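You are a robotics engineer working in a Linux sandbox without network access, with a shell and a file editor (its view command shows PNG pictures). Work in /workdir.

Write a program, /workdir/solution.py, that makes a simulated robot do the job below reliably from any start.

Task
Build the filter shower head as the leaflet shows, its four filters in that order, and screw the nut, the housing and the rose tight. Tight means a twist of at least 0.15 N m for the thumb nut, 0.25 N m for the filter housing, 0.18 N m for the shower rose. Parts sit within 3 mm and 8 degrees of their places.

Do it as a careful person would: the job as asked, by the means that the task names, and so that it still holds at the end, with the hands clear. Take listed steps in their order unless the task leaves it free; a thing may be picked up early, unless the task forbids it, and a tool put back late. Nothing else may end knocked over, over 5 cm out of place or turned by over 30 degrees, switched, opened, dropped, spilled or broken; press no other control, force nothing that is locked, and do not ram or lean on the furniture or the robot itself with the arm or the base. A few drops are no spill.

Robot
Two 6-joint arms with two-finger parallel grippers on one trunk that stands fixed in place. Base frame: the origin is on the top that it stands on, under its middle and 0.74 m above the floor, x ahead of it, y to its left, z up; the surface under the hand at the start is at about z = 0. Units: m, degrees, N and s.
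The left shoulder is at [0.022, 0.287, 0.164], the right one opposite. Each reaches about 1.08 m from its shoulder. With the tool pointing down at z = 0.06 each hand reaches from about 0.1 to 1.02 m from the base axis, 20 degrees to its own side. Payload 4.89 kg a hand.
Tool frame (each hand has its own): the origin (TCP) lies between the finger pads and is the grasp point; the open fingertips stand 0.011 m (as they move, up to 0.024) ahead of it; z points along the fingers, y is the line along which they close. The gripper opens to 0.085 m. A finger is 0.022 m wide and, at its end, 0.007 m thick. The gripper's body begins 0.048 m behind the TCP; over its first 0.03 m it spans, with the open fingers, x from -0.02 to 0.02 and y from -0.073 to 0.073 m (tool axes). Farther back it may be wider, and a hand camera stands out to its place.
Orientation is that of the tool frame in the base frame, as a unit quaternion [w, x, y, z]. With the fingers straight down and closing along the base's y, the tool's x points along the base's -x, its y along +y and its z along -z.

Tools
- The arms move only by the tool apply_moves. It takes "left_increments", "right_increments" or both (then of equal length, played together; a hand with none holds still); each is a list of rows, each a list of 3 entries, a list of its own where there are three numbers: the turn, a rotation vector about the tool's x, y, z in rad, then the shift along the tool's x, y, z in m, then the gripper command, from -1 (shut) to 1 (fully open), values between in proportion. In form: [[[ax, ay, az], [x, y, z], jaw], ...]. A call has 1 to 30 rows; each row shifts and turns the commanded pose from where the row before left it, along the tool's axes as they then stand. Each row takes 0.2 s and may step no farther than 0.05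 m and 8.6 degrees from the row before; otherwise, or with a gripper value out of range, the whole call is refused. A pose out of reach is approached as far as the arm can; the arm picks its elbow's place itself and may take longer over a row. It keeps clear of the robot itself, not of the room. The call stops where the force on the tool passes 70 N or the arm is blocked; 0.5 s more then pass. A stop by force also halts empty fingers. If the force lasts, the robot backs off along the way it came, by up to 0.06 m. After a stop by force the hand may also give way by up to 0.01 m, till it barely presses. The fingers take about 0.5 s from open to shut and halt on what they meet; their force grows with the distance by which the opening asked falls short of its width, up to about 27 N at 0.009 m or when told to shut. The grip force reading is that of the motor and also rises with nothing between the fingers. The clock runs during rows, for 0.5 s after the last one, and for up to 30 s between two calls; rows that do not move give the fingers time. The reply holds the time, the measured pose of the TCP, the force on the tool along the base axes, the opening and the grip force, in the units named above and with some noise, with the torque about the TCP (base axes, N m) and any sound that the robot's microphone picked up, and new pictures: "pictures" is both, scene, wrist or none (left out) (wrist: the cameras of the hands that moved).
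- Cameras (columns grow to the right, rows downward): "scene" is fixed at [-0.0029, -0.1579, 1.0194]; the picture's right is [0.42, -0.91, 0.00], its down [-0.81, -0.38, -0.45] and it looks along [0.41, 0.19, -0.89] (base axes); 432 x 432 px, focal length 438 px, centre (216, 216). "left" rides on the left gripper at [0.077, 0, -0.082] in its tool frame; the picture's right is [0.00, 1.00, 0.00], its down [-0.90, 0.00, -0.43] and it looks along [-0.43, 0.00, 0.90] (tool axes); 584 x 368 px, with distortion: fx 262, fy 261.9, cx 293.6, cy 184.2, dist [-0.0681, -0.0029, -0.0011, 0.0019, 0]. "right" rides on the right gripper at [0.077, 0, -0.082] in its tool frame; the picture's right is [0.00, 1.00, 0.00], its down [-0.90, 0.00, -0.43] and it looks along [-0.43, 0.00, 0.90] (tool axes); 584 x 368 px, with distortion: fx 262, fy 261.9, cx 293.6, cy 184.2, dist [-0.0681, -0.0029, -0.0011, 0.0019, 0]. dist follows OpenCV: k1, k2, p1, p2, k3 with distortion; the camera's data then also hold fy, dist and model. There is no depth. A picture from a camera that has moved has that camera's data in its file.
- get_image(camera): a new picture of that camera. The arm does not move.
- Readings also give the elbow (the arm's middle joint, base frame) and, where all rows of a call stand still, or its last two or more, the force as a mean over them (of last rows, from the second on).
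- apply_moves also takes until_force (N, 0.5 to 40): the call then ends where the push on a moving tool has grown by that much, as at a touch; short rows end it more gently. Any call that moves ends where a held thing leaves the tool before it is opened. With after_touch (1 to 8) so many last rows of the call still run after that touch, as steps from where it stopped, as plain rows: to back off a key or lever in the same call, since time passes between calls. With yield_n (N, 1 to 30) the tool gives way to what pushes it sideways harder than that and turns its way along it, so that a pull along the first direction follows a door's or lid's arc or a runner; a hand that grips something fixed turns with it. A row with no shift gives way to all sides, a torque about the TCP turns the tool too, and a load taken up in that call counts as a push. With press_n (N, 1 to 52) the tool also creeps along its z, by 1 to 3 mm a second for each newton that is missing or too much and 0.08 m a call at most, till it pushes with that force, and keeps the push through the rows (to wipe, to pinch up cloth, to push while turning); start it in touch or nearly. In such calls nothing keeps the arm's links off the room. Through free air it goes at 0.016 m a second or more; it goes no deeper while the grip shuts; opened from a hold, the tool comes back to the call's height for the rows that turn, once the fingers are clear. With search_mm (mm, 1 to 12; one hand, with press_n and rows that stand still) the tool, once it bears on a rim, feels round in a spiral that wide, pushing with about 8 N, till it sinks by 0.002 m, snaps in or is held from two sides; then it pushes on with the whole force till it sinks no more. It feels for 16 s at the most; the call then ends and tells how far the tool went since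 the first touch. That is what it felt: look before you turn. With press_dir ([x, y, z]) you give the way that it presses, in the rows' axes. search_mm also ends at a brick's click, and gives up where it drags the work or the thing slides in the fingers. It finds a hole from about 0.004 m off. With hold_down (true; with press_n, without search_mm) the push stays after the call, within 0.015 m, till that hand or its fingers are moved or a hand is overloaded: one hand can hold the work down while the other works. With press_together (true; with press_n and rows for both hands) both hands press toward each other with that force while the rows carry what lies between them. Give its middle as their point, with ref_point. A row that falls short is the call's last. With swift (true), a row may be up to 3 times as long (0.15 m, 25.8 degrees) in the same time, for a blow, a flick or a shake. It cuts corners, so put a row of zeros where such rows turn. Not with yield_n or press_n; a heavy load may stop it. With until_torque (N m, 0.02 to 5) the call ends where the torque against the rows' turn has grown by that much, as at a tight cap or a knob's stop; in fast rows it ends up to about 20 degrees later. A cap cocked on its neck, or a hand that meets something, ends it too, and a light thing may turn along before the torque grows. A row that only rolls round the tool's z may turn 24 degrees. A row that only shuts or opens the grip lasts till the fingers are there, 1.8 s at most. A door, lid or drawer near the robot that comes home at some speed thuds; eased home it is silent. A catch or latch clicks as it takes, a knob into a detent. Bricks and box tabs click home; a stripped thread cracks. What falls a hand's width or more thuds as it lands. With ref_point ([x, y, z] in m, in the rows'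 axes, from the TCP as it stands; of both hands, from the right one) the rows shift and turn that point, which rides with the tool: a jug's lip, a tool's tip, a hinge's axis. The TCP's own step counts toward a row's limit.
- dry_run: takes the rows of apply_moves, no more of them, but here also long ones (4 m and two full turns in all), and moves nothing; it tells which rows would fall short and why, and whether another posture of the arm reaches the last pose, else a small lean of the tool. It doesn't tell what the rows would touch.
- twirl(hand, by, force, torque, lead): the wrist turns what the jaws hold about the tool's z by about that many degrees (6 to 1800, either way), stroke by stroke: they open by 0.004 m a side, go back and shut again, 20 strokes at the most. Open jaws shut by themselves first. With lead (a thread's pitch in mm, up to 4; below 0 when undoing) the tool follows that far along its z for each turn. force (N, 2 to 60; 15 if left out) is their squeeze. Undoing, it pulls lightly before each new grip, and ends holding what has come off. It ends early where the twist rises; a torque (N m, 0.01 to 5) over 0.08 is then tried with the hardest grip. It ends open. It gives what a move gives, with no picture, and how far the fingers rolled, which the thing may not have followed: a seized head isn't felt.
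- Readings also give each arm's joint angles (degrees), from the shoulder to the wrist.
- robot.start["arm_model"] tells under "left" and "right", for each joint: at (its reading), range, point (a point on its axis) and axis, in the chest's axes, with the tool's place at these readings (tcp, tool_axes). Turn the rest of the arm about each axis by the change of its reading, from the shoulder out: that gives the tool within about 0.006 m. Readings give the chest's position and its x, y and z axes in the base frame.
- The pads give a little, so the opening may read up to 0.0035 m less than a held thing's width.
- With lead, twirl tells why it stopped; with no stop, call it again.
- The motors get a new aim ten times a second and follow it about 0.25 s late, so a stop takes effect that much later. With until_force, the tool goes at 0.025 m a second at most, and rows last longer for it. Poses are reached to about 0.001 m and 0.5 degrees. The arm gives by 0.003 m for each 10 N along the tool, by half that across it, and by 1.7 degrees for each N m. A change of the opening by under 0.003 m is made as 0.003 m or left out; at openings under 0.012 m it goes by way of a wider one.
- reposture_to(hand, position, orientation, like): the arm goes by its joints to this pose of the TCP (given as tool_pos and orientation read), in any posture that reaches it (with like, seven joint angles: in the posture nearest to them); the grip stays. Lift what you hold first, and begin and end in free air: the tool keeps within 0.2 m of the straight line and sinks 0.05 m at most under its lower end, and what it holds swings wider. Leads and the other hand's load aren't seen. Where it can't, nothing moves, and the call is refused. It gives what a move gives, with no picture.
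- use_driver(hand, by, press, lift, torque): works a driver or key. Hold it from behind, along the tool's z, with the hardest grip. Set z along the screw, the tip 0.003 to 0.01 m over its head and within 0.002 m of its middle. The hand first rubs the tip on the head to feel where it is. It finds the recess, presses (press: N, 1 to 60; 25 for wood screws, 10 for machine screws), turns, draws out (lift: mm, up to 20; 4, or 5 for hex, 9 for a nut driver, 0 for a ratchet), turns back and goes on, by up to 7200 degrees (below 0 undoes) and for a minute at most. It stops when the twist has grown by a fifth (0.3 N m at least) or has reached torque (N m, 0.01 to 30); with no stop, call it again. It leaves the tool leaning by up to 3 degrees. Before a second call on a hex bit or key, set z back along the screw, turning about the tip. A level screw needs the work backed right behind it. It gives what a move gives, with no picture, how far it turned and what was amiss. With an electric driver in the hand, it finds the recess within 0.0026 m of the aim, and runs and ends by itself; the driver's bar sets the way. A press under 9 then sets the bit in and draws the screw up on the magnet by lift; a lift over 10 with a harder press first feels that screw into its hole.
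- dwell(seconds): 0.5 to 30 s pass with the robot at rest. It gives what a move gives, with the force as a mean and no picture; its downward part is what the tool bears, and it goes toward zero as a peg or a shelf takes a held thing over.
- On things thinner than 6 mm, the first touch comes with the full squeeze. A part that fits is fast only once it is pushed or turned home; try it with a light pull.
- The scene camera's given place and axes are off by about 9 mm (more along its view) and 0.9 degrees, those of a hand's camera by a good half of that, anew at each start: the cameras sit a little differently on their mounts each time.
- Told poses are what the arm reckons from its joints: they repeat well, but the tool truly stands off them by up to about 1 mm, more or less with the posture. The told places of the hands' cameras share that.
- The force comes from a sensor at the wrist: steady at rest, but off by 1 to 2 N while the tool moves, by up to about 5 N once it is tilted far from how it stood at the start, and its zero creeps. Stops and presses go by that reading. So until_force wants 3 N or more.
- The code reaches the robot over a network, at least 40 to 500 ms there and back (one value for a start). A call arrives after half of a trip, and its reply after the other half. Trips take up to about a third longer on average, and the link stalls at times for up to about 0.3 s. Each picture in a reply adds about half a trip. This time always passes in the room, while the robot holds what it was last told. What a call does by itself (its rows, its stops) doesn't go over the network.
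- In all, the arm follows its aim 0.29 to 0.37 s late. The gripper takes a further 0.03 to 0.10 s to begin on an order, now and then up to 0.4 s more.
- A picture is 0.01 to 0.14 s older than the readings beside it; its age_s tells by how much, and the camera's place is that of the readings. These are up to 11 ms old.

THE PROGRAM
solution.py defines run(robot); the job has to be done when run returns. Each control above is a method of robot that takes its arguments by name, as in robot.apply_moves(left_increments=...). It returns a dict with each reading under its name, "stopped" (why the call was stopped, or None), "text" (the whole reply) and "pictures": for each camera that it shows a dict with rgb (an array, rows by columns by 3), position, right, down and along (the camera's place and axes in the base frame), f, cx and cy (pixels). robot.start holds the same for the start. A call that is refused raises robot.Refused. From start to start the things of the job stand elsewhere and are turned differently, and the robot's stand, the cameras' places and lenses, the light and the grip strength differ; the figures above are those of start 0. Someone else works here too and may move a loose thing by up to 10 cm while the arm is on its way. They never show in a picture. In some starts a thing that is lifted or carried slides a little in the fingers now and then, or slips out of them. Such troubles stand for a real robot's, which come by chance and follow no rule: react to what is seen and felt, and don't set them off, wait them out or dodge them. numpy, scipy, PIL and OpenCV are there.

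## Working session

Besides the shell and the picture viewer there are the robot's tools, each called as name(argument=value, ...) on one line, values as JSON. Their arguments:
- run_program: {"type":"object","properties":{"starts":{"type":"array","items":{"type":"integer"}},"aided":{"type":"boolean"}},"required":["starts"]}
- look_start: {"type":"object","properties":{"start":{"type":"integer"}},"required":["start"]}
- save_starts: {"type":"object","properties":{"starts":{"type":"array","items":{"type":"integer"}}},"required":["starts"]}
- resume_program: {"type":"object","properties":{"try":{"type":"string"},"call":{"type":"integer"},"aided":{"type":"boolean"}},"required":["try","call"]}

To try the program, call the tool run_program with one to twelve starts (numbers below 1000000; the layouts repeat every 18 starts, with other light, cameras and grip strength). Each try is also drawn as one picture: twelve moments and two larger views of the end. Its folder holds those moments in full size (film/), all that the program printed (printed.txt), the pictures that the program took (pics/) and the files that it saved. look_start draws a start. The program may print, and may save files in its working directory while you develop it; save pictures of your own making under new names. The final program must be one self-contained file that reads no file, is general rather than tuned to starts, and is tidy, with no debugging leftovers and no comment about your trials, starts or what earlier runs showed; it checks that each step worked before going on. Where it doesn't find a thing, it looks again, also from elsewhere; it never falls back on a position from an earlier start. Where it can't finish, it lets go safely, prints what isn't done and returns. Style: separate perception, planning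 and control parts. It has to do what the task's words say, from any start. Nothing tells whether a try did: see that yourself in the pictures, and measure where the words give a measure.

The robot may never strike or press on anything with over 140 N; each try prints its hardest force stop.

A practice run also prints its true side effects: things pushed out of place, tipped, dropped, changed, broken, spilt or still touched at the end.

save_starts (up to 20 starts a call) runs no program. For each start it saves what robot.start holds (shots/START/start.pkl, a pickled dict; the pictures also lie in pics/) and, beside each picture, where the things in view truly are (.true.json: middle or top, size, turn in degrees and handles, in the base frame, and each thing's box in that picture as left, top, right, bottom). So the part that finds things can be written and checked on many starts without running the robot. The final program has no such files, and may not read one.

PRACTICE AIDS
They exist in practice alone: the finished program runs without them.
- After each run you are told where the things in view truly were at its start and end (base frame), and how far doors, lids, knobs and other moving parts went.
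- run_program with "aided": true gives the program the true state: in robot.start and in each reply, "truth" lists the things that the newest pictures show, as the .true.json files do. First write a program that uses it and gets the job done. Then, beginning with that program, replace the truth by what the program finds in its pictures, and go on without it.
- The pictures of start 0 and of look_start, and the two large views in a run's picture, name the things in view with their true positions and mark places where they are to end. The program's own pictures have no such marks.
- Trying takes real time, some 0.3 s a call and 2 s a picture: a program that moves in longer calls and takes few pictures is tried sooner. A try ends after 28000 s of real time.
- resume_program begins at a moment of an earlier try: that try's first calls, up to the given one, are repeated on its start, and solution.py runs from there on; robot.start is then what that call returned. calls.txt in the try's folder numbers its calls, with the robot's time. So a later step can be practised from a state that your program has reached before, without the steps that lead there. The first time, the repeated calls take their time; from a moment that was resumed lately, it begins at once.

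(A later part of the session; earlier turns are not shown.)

View /workdir/runs/048_start1000/film.png

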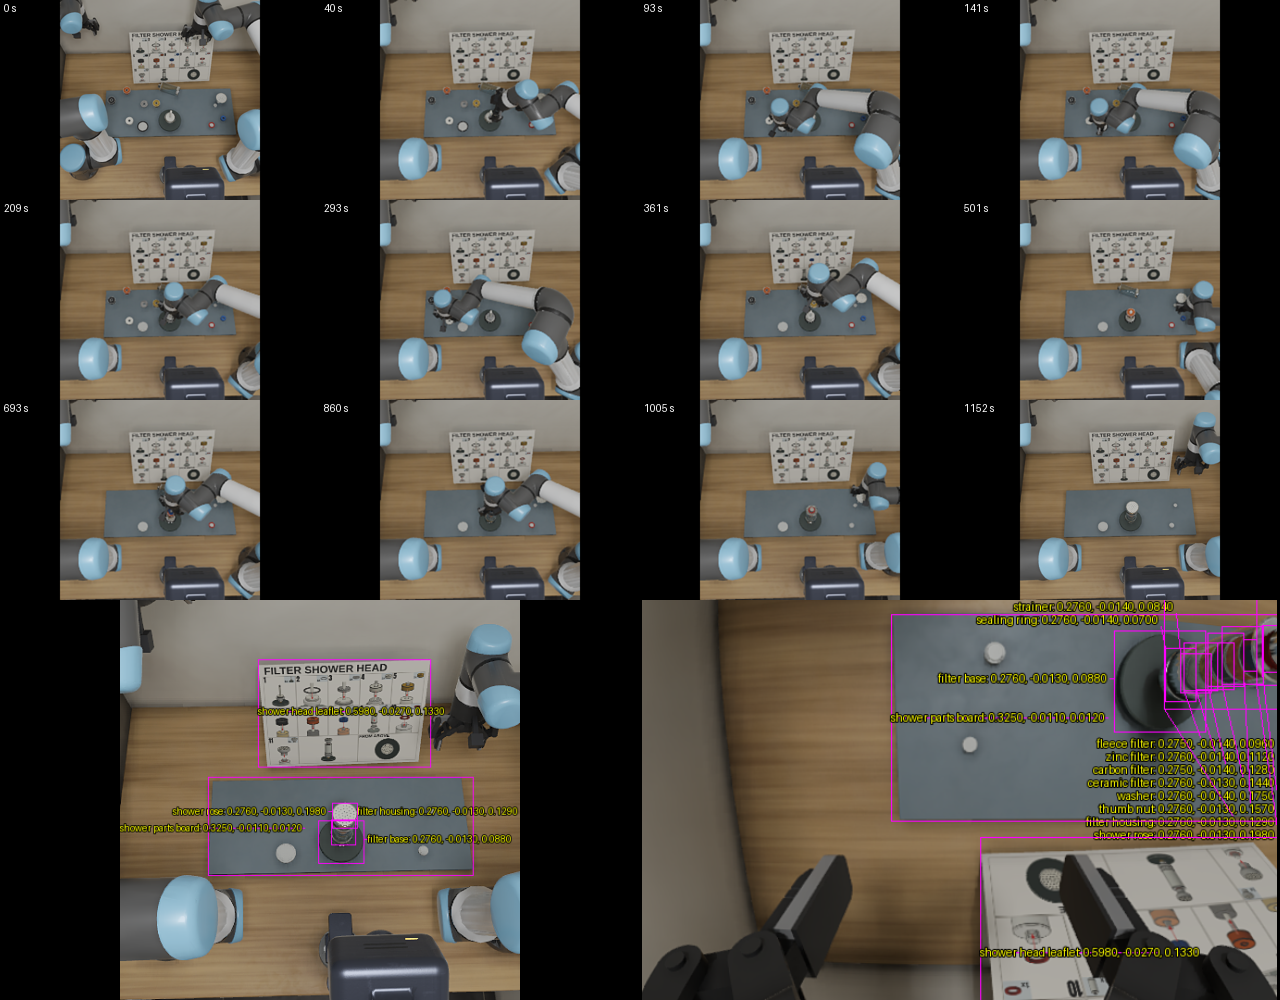

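```bash
cd /workdir && ls runs/048_start1000 && sed -n 1230,1932p solution.py
```

```text
calls.txt
film
film.png
pics
printed.txt
solution.py
        for _ in range(20):
            inward = unit(np.r_[self.scene.bench.middle - pose.position[:2], 0])
            if np.min(self.gaps([pose], hand_points(0.085))) < 15 * MM:
                pose = pose.shifted(UP * 15 * MM + inward * 4 * MM)
            elif self.arm_gap(pose) < 2 * self.ARM_MARGIN:
                pose = pose.shifted(inward * 20 * MM)
            else:
                break
        return pose

    def seated_grasp(self, kind, grip, yaw, lean, opening):
        """The deepest grasp at this yaw and lean that has room for the fingertips, or None."""
        body = self.scene.bodies[kind]
        line = Pose(body.position + body.axis * grip.height, yaw, lean)
        depths = np.arange(grip.depths[1], grip.depths[0] - 1e-6, -0.25 * MM)
        poses = [line.backed(fingertip(grip.width) - depth) for depth in depths]
        cloud = hand_points(opening, grip.width)
        gaps = np.min(self.gaps(poses, cloud[cloud[:, 2] > 0], kind), axis=0)
        free = gaps >= (0.5 if grip.flat else 1.4) * MM
        first = int(np.argmax(free))
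        return Grasp(grip, poses[first], opening, depths[first]) if free.any() else None

    def _ways_to_grasp(self, kind):
        """Grips, yaws and leans for a part, each with a cost, the cheapest first."""
        body = self.scene.bodies[kind]
        turns = [(yaw, 0.0) for yaw in self.YAWS]
        if abs(body.axis[2]) < np.cos(np.radians(4)):
            turns = [(wrap(heading_of(body.axis) + side + askew - 30) + 30, abs(askew) / 4)
                     for side in (0, 180) for askew in (0, -6, 6)]
        ways = []
        for rank, grip in enumerate(GRIPS[kind]):
            for (yaw, cost), lean in product(turns, self.LEANS):
                hold = Hold.of(kind, grip, body, body.position, Pose(body.position, yaw, lean).axes)
                ideal = np.clip(0 if grip.leans[0] <= 0 else 90, *grip.leans)
                cost += (abs(hold.lean - ideal) / 20 + abs(lean) / 40 + abs(yaw) / 200
                         + (3 if grip.hold is None else rank)
                         + (0 if grip.leans[0] < hold.lean < grip.leans[1] else 3))
                ways.append((cost, grip, yaw, lean))
        return sorted(ways, key=lambda way: way[0])

    def grasp(self, kind, failed):
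        """The best grasp of a part, or None. Those that have failed before count as worse."""
        best, lowest = None, np.inf
        for base_cost, grip, yaw, lean in self._ways_to_grasp(kind):
            if base_cost >= lowest:
                break
            base_cost += 2 * sum(old.grip is grip and abs(old.pose.yaw - yaw) < 35
                                 and abs(old.pose.lean - lean) < 12 for old in failed)
            for rank, opening in enumerate(grip.approaches):
                grasp = self.seated_grasp(kind, grip, yaw, lean, opening)
                if not grasp:
                    continue
                pose, before = grasp.pose, grasp.pose.backed(self.STANDOFF)
                way = line_through([pose.raised(0.16), pose, before, before.raised(0.1)], 0.02, 90)
                ground, things = self.gaps(way, hand_points(opening), kind)
                cost = (base_cost + rank + max(0.0, 8 - things.min() / MM) / 2
                        + (grip.depths[1] - grasp.depth) / MM / 5)
                if (min(ground.min(), things.min()) > 0 and cost < lowest
                        and self.arm_gap(before.raised(0.1), before, pose) > self.ARM_MARGIN):
                    best, lowest = grasp, cost
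        return best

    def resting_place(self, hold, start):
        """A pose that stands the held part on a free spot of the board, handy to take again."""
        shape, bench = hold.kind.shape, self.scene.bench
        lean = 0.0 if hold.kind is HOUSING and abs(hold.lean) > 45 else hold.lean
        lean = float(np.clip(lean, *self.TABLE_LEANS))
        axis = Pose(start.position, 0.0, lean).axes @ hold.axis
        yaw = start.yaw
        if tilt_of(axis) > 20 and not hold.kind.two_sided:
            yaw = wrap(-120 - heading_of(axis) - 30) + 30
        spots = table_grid(10 * MM, BOARD_TOP + shape.depth(axis) + MM).reshape(-1, 3)
        from_base = np.linalg.norm((spots - self.scene.bodies[BASE].position)[:, :2], axis=1)
        room = np.min([10 * MM - bench.off_board(spots), bench.leaflet_distance(spots) - 30 * MM,
                       from_base - 70 * MM] + [body.distance(spots * [1, 1, 0] + UP * 20 * MM)
                                               for body in self.scene.others(hold.kind)], axis=0)
        scores = (np.minimum(room - shape.size, 22 * MM)
                  - 0.08 * np.linalg.norm((spots - start.position)[:, :2], axis=1))
        cloud = hand_points(hold.grip.approaches[0])
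        for spot in spots[np.argsort(-scores)[:150]]:
            pose = hold.pose_for(spot, yaw, lean)
            pose = pose.raised(max(0.0, MM - self.gaps([pose], cloud)[0][0]))
            way = line_through([pose.raised(0.16), pose, pose.backed(self.STANDOFF)], 0.02, 90)
            if (self.gaps(way, cloud)[1].min() > 4 * MM
                    and self.arm_gap(*way[::3]) > self.ARM_MARGIN
                    and self.arm_gap(Pose(pose.position)) > self.ARM_MARGIN):
                return pose
        raise Setback("there is no free spot to put it down")

    def way_on(self, hold):
        """The poses at which the held part is just over the base's top, and in its seat."""
        kind, ways = hold.kind, []
        rise = self.scene.bodies[BASE].shape.top - kind.shape.bottom - kind.seat
        for yaw in SIDE_YAWS if hold.lean > 45 else WORK_YAWS:
            seated = hold.pose_for(self.scene.seat_of(kind), yaw, hold.lean)
            gap = self.arm_gap(seated.raised(rise + 20 * MM), seated, seated.backed(70 * MM))
            ways.append((min(gap, self.ARM_MARGIN), seated))
            if gap > self.ARM_MARGIN:
                break
        gap, seated = max(ways, key=lambda way: way[0])
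        if gap < 0:
            raise Setback("the arm has no room at the base")
        return seated.raised(rise), seated

    def release_pose(self, hold, seated):
        """The lowest pose over this one at which the hand is clear of the base."""
        poses = [seated.raised(lift) for lift in np.arange(1.5, 60, 0.5) * MM]
        free = self.gaps(poses, hand_points(hold.grip.width) * [1, 1, 1, 0])[1] > 1.5 * MM
        return poses[len(poses) - int(np.argmin(free[::-1])) - 1] if not free.all() else poses[0]


# ======================================================================================
# Control
# ======================================================================================

class Arm:
    """One arm. Keeps track of the pose that it was last told, as rows build on that."""

    ROW_TIME = 0.2

    def __init__(self, robot, side):
        self.robot, self.side = robot, side
        self.reply = robot.start
        self.jaw = self.opening
        self.aim = Pose(self.position)
        self._adopt_measured()

    def _read(self, name):
        return np.array(self.reply[f"{self.side}_{name}"], float)

    position = property(lambda self: self._read("tool_pos"))
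    axes = property(lambda self: quaternion_matrix(self._read("orientation")))
    force = property(lambda self: self._read("force"))
    moment = property(lambda self: self._read("moment"))
    opening = property(lambda self: float(self._read("opening")))
    squeeze = property(lambda self: float(self._read("gripper_force")))
    joints = property(lambda self: self._read("joint angles"))

    def _adopt_measured(self, near_yaw=None):
        """Takes the measured pose as the commanded one."""
        axes = self._aim_axes = self.axes
        near_yaw = self.aim.yaw if near_yaw is None else near_yaw
        yaw = near_yaw + wrap(heading_of(axes[:, 1]) - 90.0 - near_yaw)
        lean = np.degrees(np.arctan2(-axes[:, 2] @ direction(yaw), -axes[2, 2]))
        self.aim = Pose(self.position, yaw, float(lean))

    def _row(self, turn=(0, 0, 0), shift=(0, 0, 0)):
        command = float(np.clip(self.jaw / 0.085 * 2 - 1, -1, 1))
        return [[float(v) for v in turn], [float(v) for v in shift], command]

    def _follow(self, poses, **options):
        """Plays one row for each pose. Returns why the arm stopped short, or None."""
        for first in range(0, len(poses), 30):
            rows, wrist, yaw = [], self.joints[-1], self.aim.yaw
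            for pose in poses[first:first + 30]:
                axes = pose.axes
                rows.append(self._row(rotation_vector(self._aim_axes.T @ axes),
                                      self._aim_axes.T @ (pose.position - self.aim.position)))
                self.aim, self._aim_axes = pose, axes
            try:
                self.reply = self.robot.apply_moves(**{f"{self.side}_increments": rows}, **options)
            except self.robot.Refused as refusal:
                self._adopt_measured(yaw)
                raise Setback(f"a move was refused: {refusal}") from refusal
            stopped = self.reply["stopped"]
            if stopped:
                self._adopt_measured(yaw - (self.joints[-1] - wrist))
                if "left the tool" in stopped:
                    raise Dropped("it left the fingers")
                return stopped
        return None

    def _line(self, start, goal, speed):
        """Poses along a straight line, easing in and out."""
        distance, angle = start.gap(goal)
        count = int(np.ceil(max(distance / (speed * self.ROW_TIME), angle / 7.5, 1)))
        weights = np.ones(count) if count == 1 else np.r_[0.5, np.ones(count - 1), 0.5]
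        return [start.toward(goal, share) for share in np.cumsum(weights) / weights.sum()]

    def move(self, *goals, speed=0.15):
        """Moves through free air along straight lines. Backs off from what it meets."""
        for _ in range(2):
            poses, start = [], self.aim
            for goal in goals:
                if max(start.gap(goal)) > 1e-6 or goal is goals[-1] and not poses:
                    poses += self._line(start, goal, speed)
                start = goal
            way = [self.aim, *poses]
            stopped = self._follow(poses)
            if stopped:
                here = np.argmin([np.dot(pose.gap(self.aim), (1, 0.004)) for pose in way])
                self._follow(self._line(self.aim, way[max(here - 2, 0)], 0.05))
                raise Setback(f"the arm was stopped: {stopped}")
            askew = np.degrees(np.linalg.norm(rotation_vector(self.axes.T @ start.axes)))
            if np.linalg.norm(self.position - start.position) < 2 * MM and askew < 1:
                return
            self._adopt_measured()
            goals = goals[-1:]
        raise Setback("the arm did not reach its aim")

    def settle(self, goal, tolerance=0.3 * MM):
        """Comes to a pose exactly. The arm ignores very small steps, so it goes by a hop."""
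        self.move(goal, speed=0.05)
        for _ in range(3):
            miss = (goal.position - self.position) * [1, 1, 0]
            if np.linalg.norm(miss) < tolerance:
                break
            exact = self.aim.shifted(miss)
            self._follow([exact.raised(2 * MM), exact])

    def feel(self, by, force=3.0, step=1.5 * MM):
        """Shifts the hand slowly. Returns whether it touched something on the way."""
        by = np.asarray(by, float)
        count = int(np.ceil(np.linalg.norm(by) / step))
        start = self.aim
        return bool(self._follow([start.shifted(by * (i + 1) / count) for i in range(count)],
                                 until_force=force))

    def push(self, by):
        """Aims a little way into what the hand bears on; the arm's give turns that into a force."""
        self._follow([self.aim.shifted(by / 2), self.aim.shifted(by)])

    def roll(self, angle, lead=0.0, step=23.0, **options):
        """Turns the upright hand clockwise, following a thread. Returns whether it stopped."""
        count = int(np.ceil(abs(angle) / step))
        start = self.aim
        goal = replace(start.raised(-lead * angle / 360), yaw=start.yaw - angle)
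        poses = [start.toward(goal, (i + 1) / count) for i in range(count)]
        stopped = self._follow(poses, **options)
        if "press_n" in options:
            self._adopt_measured()
        return bool(stopped)

    def feel_for_hole(self):
        """Feels round with the held part for the hole under it, and pushes it down."""
        downward = [float(v) for v in -UP @ self._aim_axes]
        self._follow([self.aim] * 2, press_n=5, search_mm=3, press_dir=downward)
        self._adopt_measured()

    def grip(self, opening):
        self.jaw = opening
        self._follow([self.aim])

    def rest(self, rows=3):
        """Stands still, so that the readings are steady means."""
        self._follow([self.aim] * rows)

    def twist(self):
        """The torque about the vertical with which the work resists a clockwise turn."""
        self.rest()
        return float(self.moment[2])

    def picture(self):
        self._follow([self.aim] * 2, pictures="wrist")
        return self.reply["pictures"][self.side]


# ======================================================================================
# The job
# ======================================================================================

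PARKED = Pose(np.array([0.45, 0.29, 0.72]), 0, -30)
SURVEY = [Pose(np.array([0.41, y, 0.29]), 0, 15) for y in (-0.27, -0.03, 0.2)]
WIDER_SURVEY = [Pose(np.array([x, y, 0.31]), yaw, lean) for x, y, yaw, lean in (
    (0.32, 0.25, 0, 30), (0.32, -0.08, 0, 30), (0.32, -0.40, 0, 30), (0.50, -0.38, 90, 15),
    (0.47, -0.08, 140, 15), (0.50, 0.22, -90, 15))]
CALIBRATION_TURNS = ((-70, 40), (-80, 0), (0, 0), (0, 30), (80, -25), (80, 0), (160, 0))
WIDE = 0.085


class Job:
    """Puts the parts on the base one after the other."""

    STEPS_PER_PART = 16

    def __init__(self, robot):
        self.arm, self.spare_arm = Arm(robot, "right"), Arm(robot, "left")
        self.scene = Scene()
        self.planner = Planner(self.scene, Chain(robot.start, "right"))
        self.hold = None
        self.failed_grasps = []
        self.tight = {}

    # Looking ---------------------------------------------------------------------------

    def look(self):
        arm = self.arm
        picture = arm.picture()
        return View(picture, arm.position, arm.axes, arm.opening, self.scene.camera)

    def look_from(self, pose):
        self.travel(pose)
        return self.look()

    def travel(self, goal):
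        """Takes the hand to a pose by a free way, slowly where it holds a part only lightly."""
        arm = self.arm
        known = self.scene.bench is not None
        way = self.planner.route(arm.aim, goal, arm.opening, self.hold) if known else [goal]
        arm.move(*way, speed=0.05 if self.hold and self.hold.grip.hold is None else 0.15)

    def get_ready(self):
< truncated lines 310-366 >
...ape.top)
        self.arm.grip(WIDE)
        view = self.look_at_base(
            lambda: self.planner.viewpoint(scene.seat_of(kind) + rise, SIDE_YAW, 40, 0.2))
        return scene.find_on_base(view, kind)

    def check_hold(self, view):
        """Measures how the part sits in the fingers. Returns the view without it."""
        hold, grip = self.hold, self.hold.grip
        if grip.firm and view.opening < (grip.width + grip.hold) / 2:
            raise Dropped("the fingers are empty")
        expected = hold.body_at(view.tool_position, view.tool_axes)
        body = find_in_hand(view, expected)
        fingers = view.tool_position + hand_points(view.opening)[:, :3] @ view.tool_axes.T
        if body.match < 0.7 * hold.kind.least_match or body.distance(fingers).min() > 4 * MM:
            if not grip.firm:
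                raise Setback("it is not seen in the fingers")
            body = expected
        self.hold = Hold.of(hold.kind, grip, body, view.tool_position, view.tool_axes)
        return view.without(body.slices())

    # Handling --------------------------------------------------------------------------

    def approach(self, kind):
        """Brings the hand before a part and takes a last look at it.

        Returns the grasp, which counts as failed until it has proved to hold.
        """
        scene, planner, failed = self.scene, self.planner, self.failed_grasps

        def overview(yaw):
            return self.look_from(planner.viewpoint(scene.bodies[kind].position, yaw, 15, 0.24))

        views = [overview(-45)]
        for _ in range(5):
            if not scene.recheck(views[-1:], kind):
                scene.false_leads.append((kind, scene.bodies[kind].position))
                if not scene.search(views[-1:], kind):
                    raise Setback("it is not where it was")
            scene.recheck(views[-2:], kind)
            scene.check_neighbours(views[-1:], kind)
            grasp = planner.grasp(kind, failed)
            if not grasp and len(views) == 1:
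                views.append(overview(45))
                continue
            if not grasp:
                scene.false_leads.append((kind, scene.bodies[kind].position))
                raise Setback("the hand has no room to take it")
            self.failed_grasps = [*failed, grasp]
            before = grasp.pose.backed(planner.STANDOFF)
            distance, angle = before.gap(self.arm.aim)
            if len(views) > 1 and distance < 8 * MM and angle < 10:
                return grasp
            self.arm.grip(max(grasp.opening, 0.06))
            views.append(self.look_from(before))
        return grasp

    def close_on(self, grip):
        """Shuts the fingers on a part, and checks that they met it."""
        arm = self.arm
        if grip.gentle:
            for opening in grip.width - np.arange(0.4, 3, 0.4) * MM:
                arm.grip(opening)
                arm.rest()
                if arm.squeeze > 0.6:
                    break
                arm.grip(grip.width + 5 * MM)
            else:
                raise Setback("the fingers met nothing")
        if grip.hold is not None:
            arm.grip(grip.hold)
            if abs(arm.opening - grip.width) > 3.5 * MM:
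                raise Setback("the fingers did not close on it")

    def reach_in(self, grasp):
        """Brings the open fingers round a part, feeling for what may be in their way."""
        arm, grip, pose = self.arm, grasp.grip, grasp.pose
        near = pose.backed(grasp.depth + 12 * MM)
        deepest = pose.backed(-2.5 * MM) if grip.flat else pose
        touched = arm.feel(near.position - arm.aim.position, 5, 4 * MM)
        if not touched:
            arm.settle(near)
            touched = arm.feel(deepest.position - near.position, 4, 1.5 * MM)
        if touched and (pose.position - arm.position) @ pose.axes[:, 2] > 2.5 * MM:
            arm.move(arm.aim.backed(30 * MM), speed=0.05)
            raise Setback("something is in the fingers' way")
        growth = fingertip(grip.width) - fingertip(grasp.opening)
        if touched and growth > 0:
            arm.move(arm.aim.backed(growth + (0.0 if grip.flat else 0.5 * MM)))

    def pick(self, kind, grasp):
        """Takes a part, lifts it a little and checks that it came along."""
        arm, grip = self.arm, grasp.grip
        self.travel(grasp.pose.backed(self.planner.STANDOFF))
        arm.grip(grasp.opening)
        self.reach_in(grasp)
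        try:
            self.close_on(grip)
        except Setback:
            self.let_go(grasp.opening)
            raise
        hold = Hold.of(kind, grip, self.scene.bodies.pop(kind), arm.position, arm.axes)
        self.hold = replace(hold, offset=hold.offset * [1, 0, 1], axis=unit(hold.axis * [1, 0, 1]))
        arm.move(arm.aim.raised(15 * MM), speed=0.02)
        if grip.hold is not None:
            self.check_hold(self.look())
            self.failed_grasps.pop()

    def let_go(self, opening, back=40 * MM):
        """Opens the fingers and draws them back."""
        arm, hold = self.arm, self.hold
        if hold:
            self.scene.bodies[hold.kind] = hold.body_at(arm.position, arm.axes)
        self.hold = None
        arm.grip(opening)
        arm.move(arm.aim.backed(back), speed=0.08)

    def put_down(self):
        """Stands the held part on a free spot of the board."""
        arm, hold = self.arm, self.hold
        pose = self.planner.resting_place(hold, arm.aim)
        self.travel(pose.raised(15 * MM))
        arm.feel(-UP * 15 * MM, 3, 2 * MM)
        self.let_go(hold.grip.approaches[0])
        body = self.scene.bodies[hold.kind]
        self.scene.bodies[hold.kind] = replace(body, position=body.position
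                                               + UP * (BOARD_TOP - body.lowest))

    def line_up(self):
        """Measures the base and the held part in one picture."""
        def viewpoint():
            base = self.scene.bodies[BASE]
            top = base.position + UP * base.shape.top
            if self.hold.kind is not HOUSING:
                return self.planner.viewpoint(top, WORK_YAW, 20, 0.17)
            aside = direction(WORK_YAW - 90) * 70 * MM
            return self.planner.viewpoint(top, WORK_YAW, 10, 0.2).shifted(aside)

        self.scene.measure_base(self.look_at_base(viewpoint))

    def put_on(self):
        """Lowers the held part over the base and lets go of it. Returns whether it did."""
        arm = self.arm
        for _ in range(3):
            self.line_up()
            hold = self.hold
            if not hold.fit_to_put_on:
                return False
            entry, seated = self.planner.way_on(hold)
            self.travel(entry.raised(20 * MM))
            arm.settle(entry.raised(4 * MM))
            if self.lower(hold, entry, seated):
                self.let_go(hold.grip.approaches[0], 70 * MM if hold.lean > 45 else 30 * MM)
                return True
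            arm.move(arm.aim.at_height(entry.position[2] + 10 * MM), speed=0.03)
        raise Setback("it does not go onto the base")

    def lower(self, hold, entry, seated):
        """Lowers a part from just over the base's top. Returns whether it went on."""
        arm, thread = self.arm, THREADS.get(hold.kind)
        top = entry.position[2]
        if thread:
            goal = seated.position[2] + thread.length - 3 * MM
            enough = goal + 7 * MM
        else:
            goal = self.planner.release_pose(hold, seated).position[2]
            enough = goal + 4 * MM
        for _ in range(3):
            touched = False
            for height, force, step in ((max(top - 6 * MM, goal), 3, MM), (goal, 5, 2.5 * MM)):
                if not touched and arm.aim.position[2] > height + 0.1 * MM:
                    touched = arm.feel(UP * (height - arm.aim.position[2]), force, step)
            before = arm.position[2]
            if before > enough:
                arm.feel_for_hole()
            if arm.position[2] < enough or arm.position[2] > before - 2 * MM:
                break
        return arm.position[2] < (enough if thread else max(enough, top - 10 * MM))

    def centre_ring(self):
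        """Nudges a ring that hangs askew on the boss to the middle, so that it drops."""
        arm = self.arm
        for yaw in (-50, 40):
            pose = Pose(self.scene.seat_of(RING) + UP * 6 * MM, yaw, 35).backed(13 * MM)
            arm.grip(WIDE)
            self.travel(pose.raised(30 * MM))
            if not arm.feel(-UP * 30 * MM, 4, 3 * MM):
                arm.grip(56.5 * MM)
                arm.grip(WIDE)
            arm.move(pose.raised(30 * MM), speed=0.05)
            if not self.inspect(RING) or self.scene.is_seated(RING):
                return

    def press_washer(self):
        """Pushes a washer that hangs askew down the housing's neck with the fingertips."""
        arm, scene, opening = self.arm, self.scene, 24 * MM
        pose = Pose(scene.seat_of(WASHER) + UP * (WASHER.shape.top + fingertip(opening)),
                    heading_of(scene.bodies[WASHER].axis) % 180 - 90)
        arm.grip(opening)
        self.travel(pose.raised(25 * MM))
        arm.feel(-UP * 24 * MM, 8)
        arm.move(pose.raised(25 * MM), speed=0.03)
        self.inspect(WASHER)

    def screw_down(self, kind):
        """Screws a part down stroke by stroke, until it takes the torque."""
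        arm, thread = self.arm, THREADS[kind]
        grip, seat = thread.grip, self.scene.seat_of(kind)
        rise = float(np.clip(self.scene.bodies[kind].position[2] - seat[2], 0, thread.length))
        seated = Pose(seat + UP * (grip.height - grip.depths[1] + fingertip(grip.width)))
        arm.grip(grip.approaches[0])
        self.travel(seated.raised(rise + 40 * MM))
        first_yaw = arm.aim.yaw + arm.joints[-1] + 160
        if arm.feel(-UP * 40 * MM, 4, 3 * MM):
            arm.move(arm.aim.raised(40 * MM))
            raise Setback("something is in the fingers' way")
        for _ in range(int(thread.length / thread.pitch * 360 / 280) + 4):
            arm.roll(arm.aim.yaw - first_yaw)
            arm.settle(replace(seated.raised(rise), yaw=first_yaw), 0.5 * MM)
            slack = arm.twist()
            self.close_on(grip)
            step = 12 if rise > 1.5 * thread.pitch else 4
            if (arm.roll(280, thread.pitch, step, until_torque=0.5 * thread.torque, press_n=5)
                    and self.tighten(kind, slack)):
                break
            rise = max(0.0, rise - thread.pitch * (first_yaw - arm.aim.yaw) / 360)
            arm.grip(grip.width + 9 * MM)
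        self.let_go(grip.width + 12 * MM)

    def tighten(self, kind, slack):
        """Turns on in small steps with the hardest grip. Returns whether the thread is tight.

        The hand bears down so that the base stays put. The sensor wavers, so the twist has to
        pass the mark well, and more than once unless it does so by far.
        """
        arm, thread, twists = self.arm, THREADS[kind], [0.0, 0.0]

        def passes(by_far, well):
            return twists[0] > thread.torque + by_far or twists[1] > thread.torque + well

        arm.grip(0.0)
        arm.push(-UP * 3 * MM)
        while arm.joints[-1] < 168 and len(twists) < 20 and not passes(0.22, 0.13):
            arm.roll(2.5, thread.pitch)
            twists = sorted([*twists, arm.moment[2] - slack], reverse=True)
            if len(twists) > 8 and twists[1] < thread.torque / 2:
                break
        if passes(0.22, 0.06):
            self.tight[kind] = twists[0]
        return kind in self.tight

    # The order of work -----------------------------------------------------------------

    def advance(self, kind):
        """Takes the next step with a part. Returns whether the part is built in."""
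        scene = self.scene
        if BASE not in scene.bodies:
            raise Setback("the base is not in sight")
        nudge = {RING: self.centre_ring, WASHER: self.press_washer}.get(kind)
        if nudge and scene.is_on_base(kind) and not scene.is_seated(kind):
            nudge()
        if kind not in scene.bodies:
            raise Setback("it is not in sight")
        if scene.is_seated(kind) and (kind not in THREADS or kind in self.tight):
            return True
        self.tight.pop(kind, None)
        if scene.is_on_base(kind) and kind is RING:
            return False
        if scene.is_on_base(kind) and kind in THREADS and scene.is_upright(kind):
            self.screw_down(kind)
            self.inspect(kind)
            return False
        grasp = self.approach(kind)
        if scene.is_seated(kind):
            return False
        self.pick(kind, grasp)
        if self.hold.fit_to_put_on and self.put_on():
            self.inspect(kind)
        else:
            self.put_down()
        return False

    def free_hand(self):
        """Puts down what the hand still holds."""
        try:
            if self.hold:
                self.put_down()
        except Dropped:
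            self.hold = None

    def build_in(self, kind):
        """Works on a part until it is seen in its seat. After a setback it looks round anew."""
        self.failed_grasps, setbacks, must_look = [], [], False
        for _ in range(self.STEPS_PER_PART):
            try:
                if must_look:
                    self.free_hand()
                    self.survey(kind)
                    must_look = False
                if self.advance(kind):
                    self.scene.add_to_base(kind)
                    return
            except Setback as setback:
                print(f"{kind.name}: {setback}")
                setbacks.append(setback)
                must_look = True
                if isinstance(setback, Dropped):
                    self.hold = None
                if sum(isinstance(past, Lost) for past in setbacks) > 2:
                    break
        raise Setback(f"the {kind.name} could not be built in")

    def stand_back(self):
        """Lets go safely and takes the hand away from the work."""
        self.free_hand()
        self.arm.grip(WIDE)
        self.travel(SURVEY[0])


def insist(step, tries=3):
    """Repeats a step that meets with setbacks, a few times at most."""
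    for _ in range(tries - 1):
        try:
            return step()
        except Setback as setback:
            print(f"Trying again: {setback}")
    return step()


def run(robot):
    job = Job(robot)
    try:
        insist(job.get_ready)
        for kind in LEAFLET_ORDER:
            job.build_in(kind)
    except Exception as trouble:
        print(f"Stopped: {trouble}")
    try:
        insist(job.stand_back)
    except Setback as setback:
        print(f"The hand could not be cleared: {setback}")
    for kind, twist in job.tight.items():
        print(f"The {kind.name} was tightened to {twist:.2f} N m.")
    undone = [kind.name for kind in LEAFLET_ORDER if kind not in job.scene.built]
    print(f"Not built in: {', '.join(undone)}" if undone else "The shower head is built.")
```

```bash
cd /workdir && ls runs/048_start1001/film runs/048_start1001/pics | head -40; ls runs/048_start1001/pics | tail -5; cat > dev/ends.py <<'EOF'
import sys, glob, cv2, numpy as np
tiles=[]
for d in sorted(glob.glob(f'/workdir/runs/{sys.argv[1]}_start*')):
    p=sorted(glob.glob(d+'/pics/*right*.png'))[-1]
    im=cv2.imread(p)
    cv2.putText(im,d.split('_')[-1],(5,20),0,0.7,(0,255,255),2)
    tiles.append(im)
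while len(tiles)%2: tiles.append(np.zeros_like(tiles[0]))
cv2.imwrite('/tmp/ends.png',np.vstack([np.hstack(tiles[i:i+2]) for i in range(0,len(tiles),2)]))
EOF
python3 dev/ends.py 048
```

```text
runs/048_start1001/film:
00_0s.png
01_44s.png
02_99s.png
03_126s.png
04_178s.png
05_248s.png
06_347s.png
07_478s.png
08_678s.png
09_794s.png
10_929s.png
11_1075s.png

runs/048_start1001/pics:
000_left.json
000_left.png
000_right.json
000_right.png
000_scene.json
000_scene.png
004_right.json
004_right.png
006_right.json
006_right.png
009_right.json
009_right.png
012_right.json
012_right.png
014_right.json
014_right.png
017_right.json
017_right.png
019_right.json
019_right.png
022_right.json
022_right.png
024_right.json
024_right.png
027_right.json
534_right.png
543_right.json
543_right.png
588_right.json
588_right.png
```

View /tmp/ends.png

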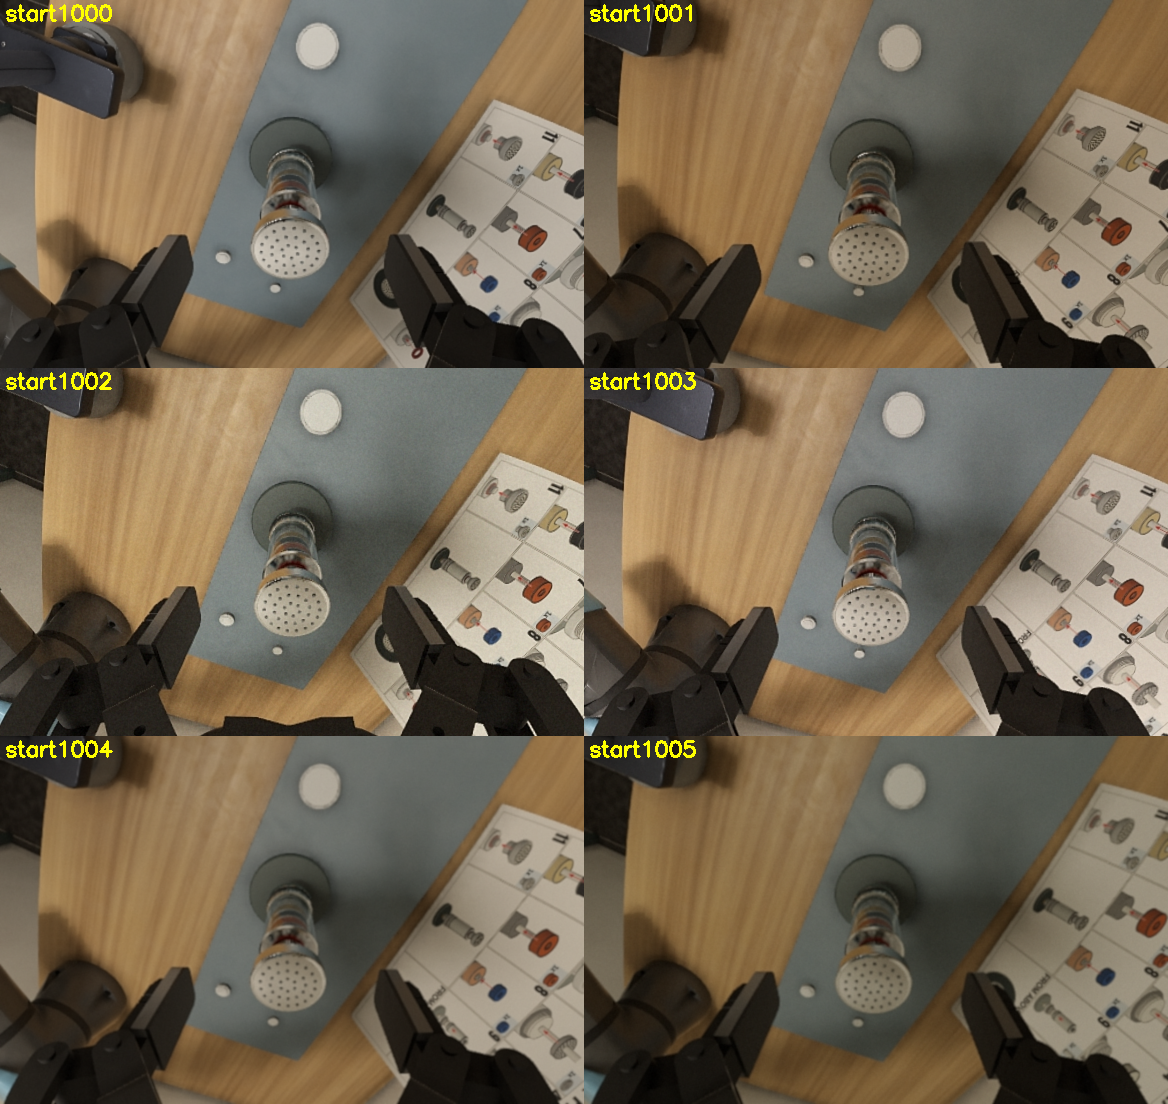

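run_program(starts=[1006,1007,1008,1009,1010,1011])

```text
start 1006: the program ran to its end; ended at 1188 s after 516 calls; force stops 0; side effects: none; picture: runs/049_start1006/film.png
truly, at the start (base frame, m): sealing ring middle [0.295, 0.08, 0.023], turned -90.0 degrees; strainer middle [0.446, -0.016, 0.016], turned 110.0 degrees; fleece filter middle [0.372, 0.217, 0.02], turned 172.0 degrees; zinc filter middle [0.382, 0.062, 0.02], turned -16.0 degrees; carbon filter middle [0.429, 0.257, 0.02], turned 89.0 degrees; ceramic filter middle [0.5, 0.209, 0.02], turned 45.0 degrees; washer middle [0.295, -0.275, 0.023], turned -90.0 degrees; thumb nut middle [0.322, -0.204, 0.018], turned 13.0 degrees; filter housing middle [0.491, -0.13, 0.039], turned 101.0 degrees; shower rose middle [0.471, -0.295, 0.033], turned -42.0 degrees; shower head leaflet middle [0.644, -0.145, 0.133], turned -92.0 degrees; filter base middle [0.325, -0.06, 0.088], turned -90.0 degrees; shower parts board middle [0.375, -0.06, 0.012], turned -90.0 degrees
truly, at the end (base frame, m): sealing ring middle [0.322, -0.06, 0.07], turned -111.0 degrees; strainer middle [0.323, -0.06, 0.084], turned 69.0 degrees; fleece filter middle [0.323, -0.06, 0.096], turned 149.0 degrees; zinc filter middle [0.322, -0.06, 0.112], turned -40.0 degrees; carbon filter middle [0.322, -0.061, 0.128], turned 67.0 degrees; ceramic filter middle [0.323, -0.061, 0.144], turned 24.0 degrees; washer middle [0.322, -0.06, 0.175], turned -111.0 degrees; filter housing middle [0.323, -0.06, 0.129], turned -123.0 degrees; shower rose middle [0.323, -0.06, 0.198], turned -73.0 degrees; shower head leaflet middle [0.644, -0.145, 0.133], turned -92.0 degrees; filter base middle [0.323, -0.06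, 0.088], turned -93.0 degrees; shower parts board middle [0.375, -0.06, 0.012], turned -90.0 degrees
The thumb nut was tightened to 0.36 N m.
The filter housing was tightened to 0.63 N m.
The shower rose was tightened to 0.45 N m.
The shower head is built.

start 1007: the program ran to its end; ended at 407 s after 189 calls; force stops 0; side effects: none; picture: runs/049_start1007/film.png
truly, at the start (base frame, m): sealing ring middle [0.295, 0.08, 0.023], turned -90.0 degrees; strainer middle [0.438, 0.08, 0.016], turned 127.0 degrees; fleece filter middle [0.484, 0.173, 0.02], turned -93.0 degrees; zinc filter middle [0.465, -0.193, 0.02], turned -154.0 degrees; carbon filter middle [0.513, 0.239, 0.017], turned 47.0 degrees; ceramic filter middle [0.327, 0.206, 0.02], turned 0.0 degrees; washer middle [0.295, -0.275, 0.023], turned -90.0 degrees; thumb nut middle [0.319, -0.225, 0.018], turned 58.0 degrees; filter housing middle [0.486, -0.054, 0.039], turned 158.0 degrees; shower rose middle [0.329, -0.348, 0.033], turned -92.0 degrees; shower head leaflet middle [0.645, -0.038, 0.133], turned -90.0 degrees; shower parts board middle [0.375, -0.06, 0.012], turned -90.0 degrees; filter base middle [0.325, -0.06, 0.088], turned -90.0 degrees
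truly, at the end (base frame, m): sealing ring middle [0.325, -0.06, 0.07], turned -108.0 degrees; strainer middle [0.325, -0.061, 0.084], turned 106.0 degrees; fleece filter middle [0.325, -0.06, 0.096], turned -110.0 degrees; zinc filter middle [0.326, -0.06, 0.112], turned -173.0 degrees; carbon filter middle [0.54, 0.19, 0.008], turned -126.0 degrees; ceramic filter middle [0.327, 0.206, 0.02], turned 0.0 degrees; washer middle [0.295, -0.275, 0.023], turned -90.0 degrees; thumb nut middle [0.319, -0.225, 0.018], turned 58.0 degrees; filter housing middle [0.488, -0.049, 0.039], turned 71.0 degrees; shower rose middle [0.329, -0.348, 0.033], turned -92.0 degrees; shower head leaflet middle [0.645, -0.038, 0.133], turned -90.0 degrees; shower parts board middle [0.375, -0.06, 0.012], turned -90.0 degrees; filter base middle [0.325, -0.06, 0.088], turned -90.0 degrees
carbon filter: it left the fingers
carbon filter: the arm has no free way
carbon filter: the arm has no free way
carbon filter: the arm has no free way
carbon filter: the arm has no free way
carbon filter: the arm has no free way
carbon filter: the arm has no free way
carbon filter: the arm has no free way
carbon filter: the arm has no free way
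carbon filter: the arm has no free way
carbon filter: the arm has no free way
carbon filter: the arm has no free way
carbon filter: the arm has no free way
carbon filter: the arm has no free way
carbon filter: the arm has no free way
carbon filter: the arm has no free way
Stopped: the carbon filter could not be built in
Trying again: the arm has no free way
Trying again: the arm has no free way
The hand could not be cleared: the arm has no free way
Not built in: carbon filter, ceramic filter, thumb nut, filter housing, washer, shower rose

start 1008: the program ran to its end; ended at 1105 s after 525 calls; force stops 0; side effects: none; picture: runs/049_start1008/film.png
truly, at the start (base frame, m): sealing ring middle [0.295, 0.08, 0.023], turned -90.0 degrees; strainer middle [0.405, 0.119, 0.016], turned -13.0 degrees; fleece filter middle [0.399, 0.204, 0.02], turned 95.0 degrees; zinc filter middle [0.441, -0.073, 0.02], turned 170.0 degrees; carbon filter middle [0.295, 0.209, 0.02], turned 116.0 degrees; ceramic filter middle [0.502, 0.242, 0.02], turned 54.0 degrees; washer middle [0.295, -0.275, 0.023], turned -90.0 degrees; thumb nut middle [0.342, -0.217, 0.018], turned 5.0 degrees; filter housing middle [0.452, -0.249, 0.039], turned 21.0 degrees; shower rose middle [0.465, -0.354, 0.033], turned 40.0 degrees; shower head leaflet middle [0.651, -0.108, 0.133], turned -89.0 degrees; shower parts board middle [0.375, -0.06, 0.012], turned -90.0 degrees; filter base middle [0.325, -0.06, 0.088], turned -90.0 degrees
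truly, at the end (base frame, m): sealing ring middle [0.323, -0.061, 0.07], turned -116.0 degrees; strainer middle [0.323, -0.06, 0.084], turned -39.0 degrees; fleece filter middle [0.323, -0.06, 0.096], turned 66.0 degrees; zinc filter middle [0.323, -0.06, 0.112], turned 96.0 degrees; carbon filter middle [0.323, -0.06, 0.128], turned 89.0 degrees; ceramic filter middle [0.323, -0.06, 0.144], turned 23.0 degrees; washer middle [0.323, -0.06, 0.175], turned -110.0 degrees; filter housing middle [0.323, -0.061, 0.129], turned -114.0 degrees; shower rose middle [0.323, -0.061, 0.198], turned 11.0 degrees; filter base middle [0.323, -0.061, 0.088], turned -97.0 degrees; shower head leaflet middle [0.651, -0.108, 0.133], turned -89.0 degrees; shower parts board middle [0.375, -0.059, 0.012], turned -90.0 degrees
The thumb nut was tightened to 0.31 N m.
The filter housing was tightened to 0.69 N m.
The shower rose was tightened to 0.36 N m.
The shower head is built.

start 1009: the program ran to its end; ended at 1257 s after 575 calls; force stops 0; side effects: none; picture: runs/049_start1009/film.png
truly, at the start (base frame, m): sealing ring middle [0.295, 0.08, 0.023], turned -90.0 degrees; strainer middle [0.427, -0.002, 0.016], turned -172.0 degrees; fleece filter middle [0.293, 0.153, 0.02], turned -8.0 degrees; zinc filter middle [0.501, 0.097, 0.02], turned 12.0 degrees; carbon filter middle [0.356, 0.235, 0.02], turned 125.0 degrees; ceramic filter middle [0.445, 0.25, 0.02], turned 66.0 degrees; washer middle [0.295, -0.275, 0.023], turned -90.0 degrees; thumb nut middle [0.464, -0.301, 0.018], turned -12.0 degrees; filter housing middle [0.388, 0.08, 0.039], turned 124.0 degrees; shower rose middle [0.321, -0.185, 0.033], turned 7.0 degrees; shower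 head leaflet middle [0.64, 0.029, 0.133], turned -90.0 degrees; shower parts board middle [0.375, -0.06, 0.012], turned -90.0 degrees; filter base middle [0.325, -0.06, 0.088], turned -90.0 degrees
truly, at the end (base frame, m): sealing ring middle [0.323, -0.061, 0.07], turned -111.0 degrees; strainer middle [0.323, -0.061, 0.084], turned -147.0 degrees; fleece filter middle [0.324, -0.061, 0.096], turned -9.0 degrees; zinc filter middle [0.324, -0.061, 0.112], turned 46.0 degrees; carbon filter middle [0.324, -0.061, 0.128], turned 104.0 degrees; ceramic filter middle [0.323, -0.061, 0.144], turned 158.0 degrees; washer middle [0.323, -0.061, 0.175], turned -113.0 degrees; thumb nut middle [0.323, -0.061, 0.157], turned -50.0 degrees; filter housing middle [0.323, -0.061, 0.129], turned -105.0 degrees; shower rose middle [0.323, -0.061, 0.198], turned -24.0 degrees; filter base middle [0.323, -0.061, 0.088], turned -93.0 degrees; shower parts board middle [0.375, -0.06, 0.012], turned -90.0 degrees; shower head leaflet middle [0.64, 0.029, 0.133], turned -90.0 degrees
The thumb nut was tightened to 0.26 N m.
The filter housing was tightened to 0.60 N m.
The shower rose was tightened to 0.46 N m.
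The shower head is built.

start 1010: the program ran to its end; ended at 1169 s after 526 calls; force stops 0; side effects: none; picture: runs/049_start1010/film.png
truly, at the start (base frame, m): sealing ring middle [0.245, 0.13, 0.023], turned -90.0 degrees; strainer middle [0.354, 0.109, 0.016], turned -19.0 degrees; fleece filter middle [0.261, 0.214, 0.02], turned -61.0 degrees; zinc filter middle [0.378, 0.012, 0.02], turned 10.0 degrees; carbon filter middle [0.39, 0.219, 0.02], turned -21.0 degrees; ceramic filter middle [0.417, 0.309, 0.02], turned -161.0 degrees; washer middle [0.245, -0.225, 0.023], turned -90.0 degrees; thumb nut middle [0.277, -0.133, 0.018], turned -77.0 degrees; filter housing middle [0.434, 0.111, 0.039], turned -152.0 degrees; shower rose middle [0.437, -0.235, 0.033], turned -4.0 degrees; shower head leaflet middle [0.593, 0.009, 0.133], turned -90.0 degrees; shower parts board middle [0.325, -0.01, 0.012], turned -90.0 degrees; filter base middle [0.275, -0.01, 0.088], turned -90.0 degrees
truly, at the end (base frame, m): sealing ring middle [0.274, -0.01, 0.07], turned -111.0 degrees; strainer middle [0.275, -0.01, 0.084], turned -39.0 degrees; fleece filter middle [0.275, -0.011, 0.096], turned -80.0 degrees; zinc filter middle [0.274, -0.01, 0.112], turned -79.0 degrees; carbon filter middle [0.274, -0.01, 0.128], turned 176.0 degrees; ceramic filter middle [0.275, -0.01, 0.144], turned 86.0 degrees; washer middle [0.275, -0.01, 0.175], turned -113.0 degrees; thumb nut middle [0.275, -0.01, 0.157], turned -107.0 degrees; filter housing middle [0.275, -0.01, 0.129], turned -64.0 degrees; shower rose middle [0.275, -0.01, 0.198], turned -35.0 degrees; filter base middle [0.275, -0.01, 0.088], turned -92.0 degrees; shower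 head leaflet middle [0.593, 0.009, 0.133], turned -90.0 degrees; shower parts board middle [0.325, -0.01, 0.012], turned -90.0 degrees
The thumb nut was tightened to 0.33 N m.
The filter housing was tightened to 0.48 N m.
The shower rose was tightened to 0.46 N m.
The shower head is built.

start 1011: the program ran to its end; ended at 1134 s after 568 calls; force stops 0; side effects: none; picture: runs/049_start1011/film.png
truly, at the start (base frame, m): sealing ring middle [0.295, 0.08, 0.023], turned -90.0 degrees; strainer middle [0.479, -0.092, 0.016], turned 161.0 degrees; fleece filter middle [0.446, 0.242, 0.02], turned 155.0 degrees; zinc filter middle [0.491, 0.076, 0.02], turned 71.0 degrees; carbon filter middle [0.354, 0.231, 0.02], turned -169.0 degrees; ceramic filter middle [0.381, 0.167, 0.02], turned -60.0 degrees; washer middle [0.295, -0.275, 0.023], turned -90.0 degrees; thumb nut middle [0.344, -0.355, 0.018], turned 94.0 degrees; filter housing middle [0.402, -0.192, 0.039], turned -153.0 degrees; shower rose middle [0.428, -0.418, 0.023], turned -66.0 degrees; shower head leaflet middle [0.632, -0.054, 0.133], turned -89.0 degrees; filter base middle [0.325, -0.06, 0.088], turned -90.0 degrees; shower parts board middle [0.375, -0.06, 0.012], turned -90.0 degrees
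truly, at the end (base frame, m): sealing ring middle [0.329, -0.063, 0.07], turned -112.0 degrees; strainer middle [0.329, -0.064, 0.084], turned 135.0 degrees; fleece filter middle [0.329, -0.064, 0.096], turned 125.0 degrees; zinc filter middle [0.329, -0.065, 0.112], turned 15.0 degrees; carbon filter middle [0.329, -0.064, 0.128], turned 130.0 degrees; ceramic filter middle [0.329, -0.064, 0.144], turned -81.0 degrees; washer middle [0.328, -0.065, 0.175], turned -112.0 degrees; filter housing middle [0.329, -0.064, 0.129], turned -103.0 degrees; shower rose middle [0.329, -0.064, 0.198], turned -109.0 degrees; filter base middle [0.329, -0.064, 0.088], turned -93.0 degrees; shower parts board middle [0.376, -0.061, 0.012], turned -90.0 degrees; shower head leaflet middle [0.632, -0.054, 0.133], turned -89.0 degrees
The thumb nut was tightened to 0.34 N m.
The filter housing was tightened to 0.59 N m.
The shower rose was tightened to 0.38 N m.
The shower head is built.
```

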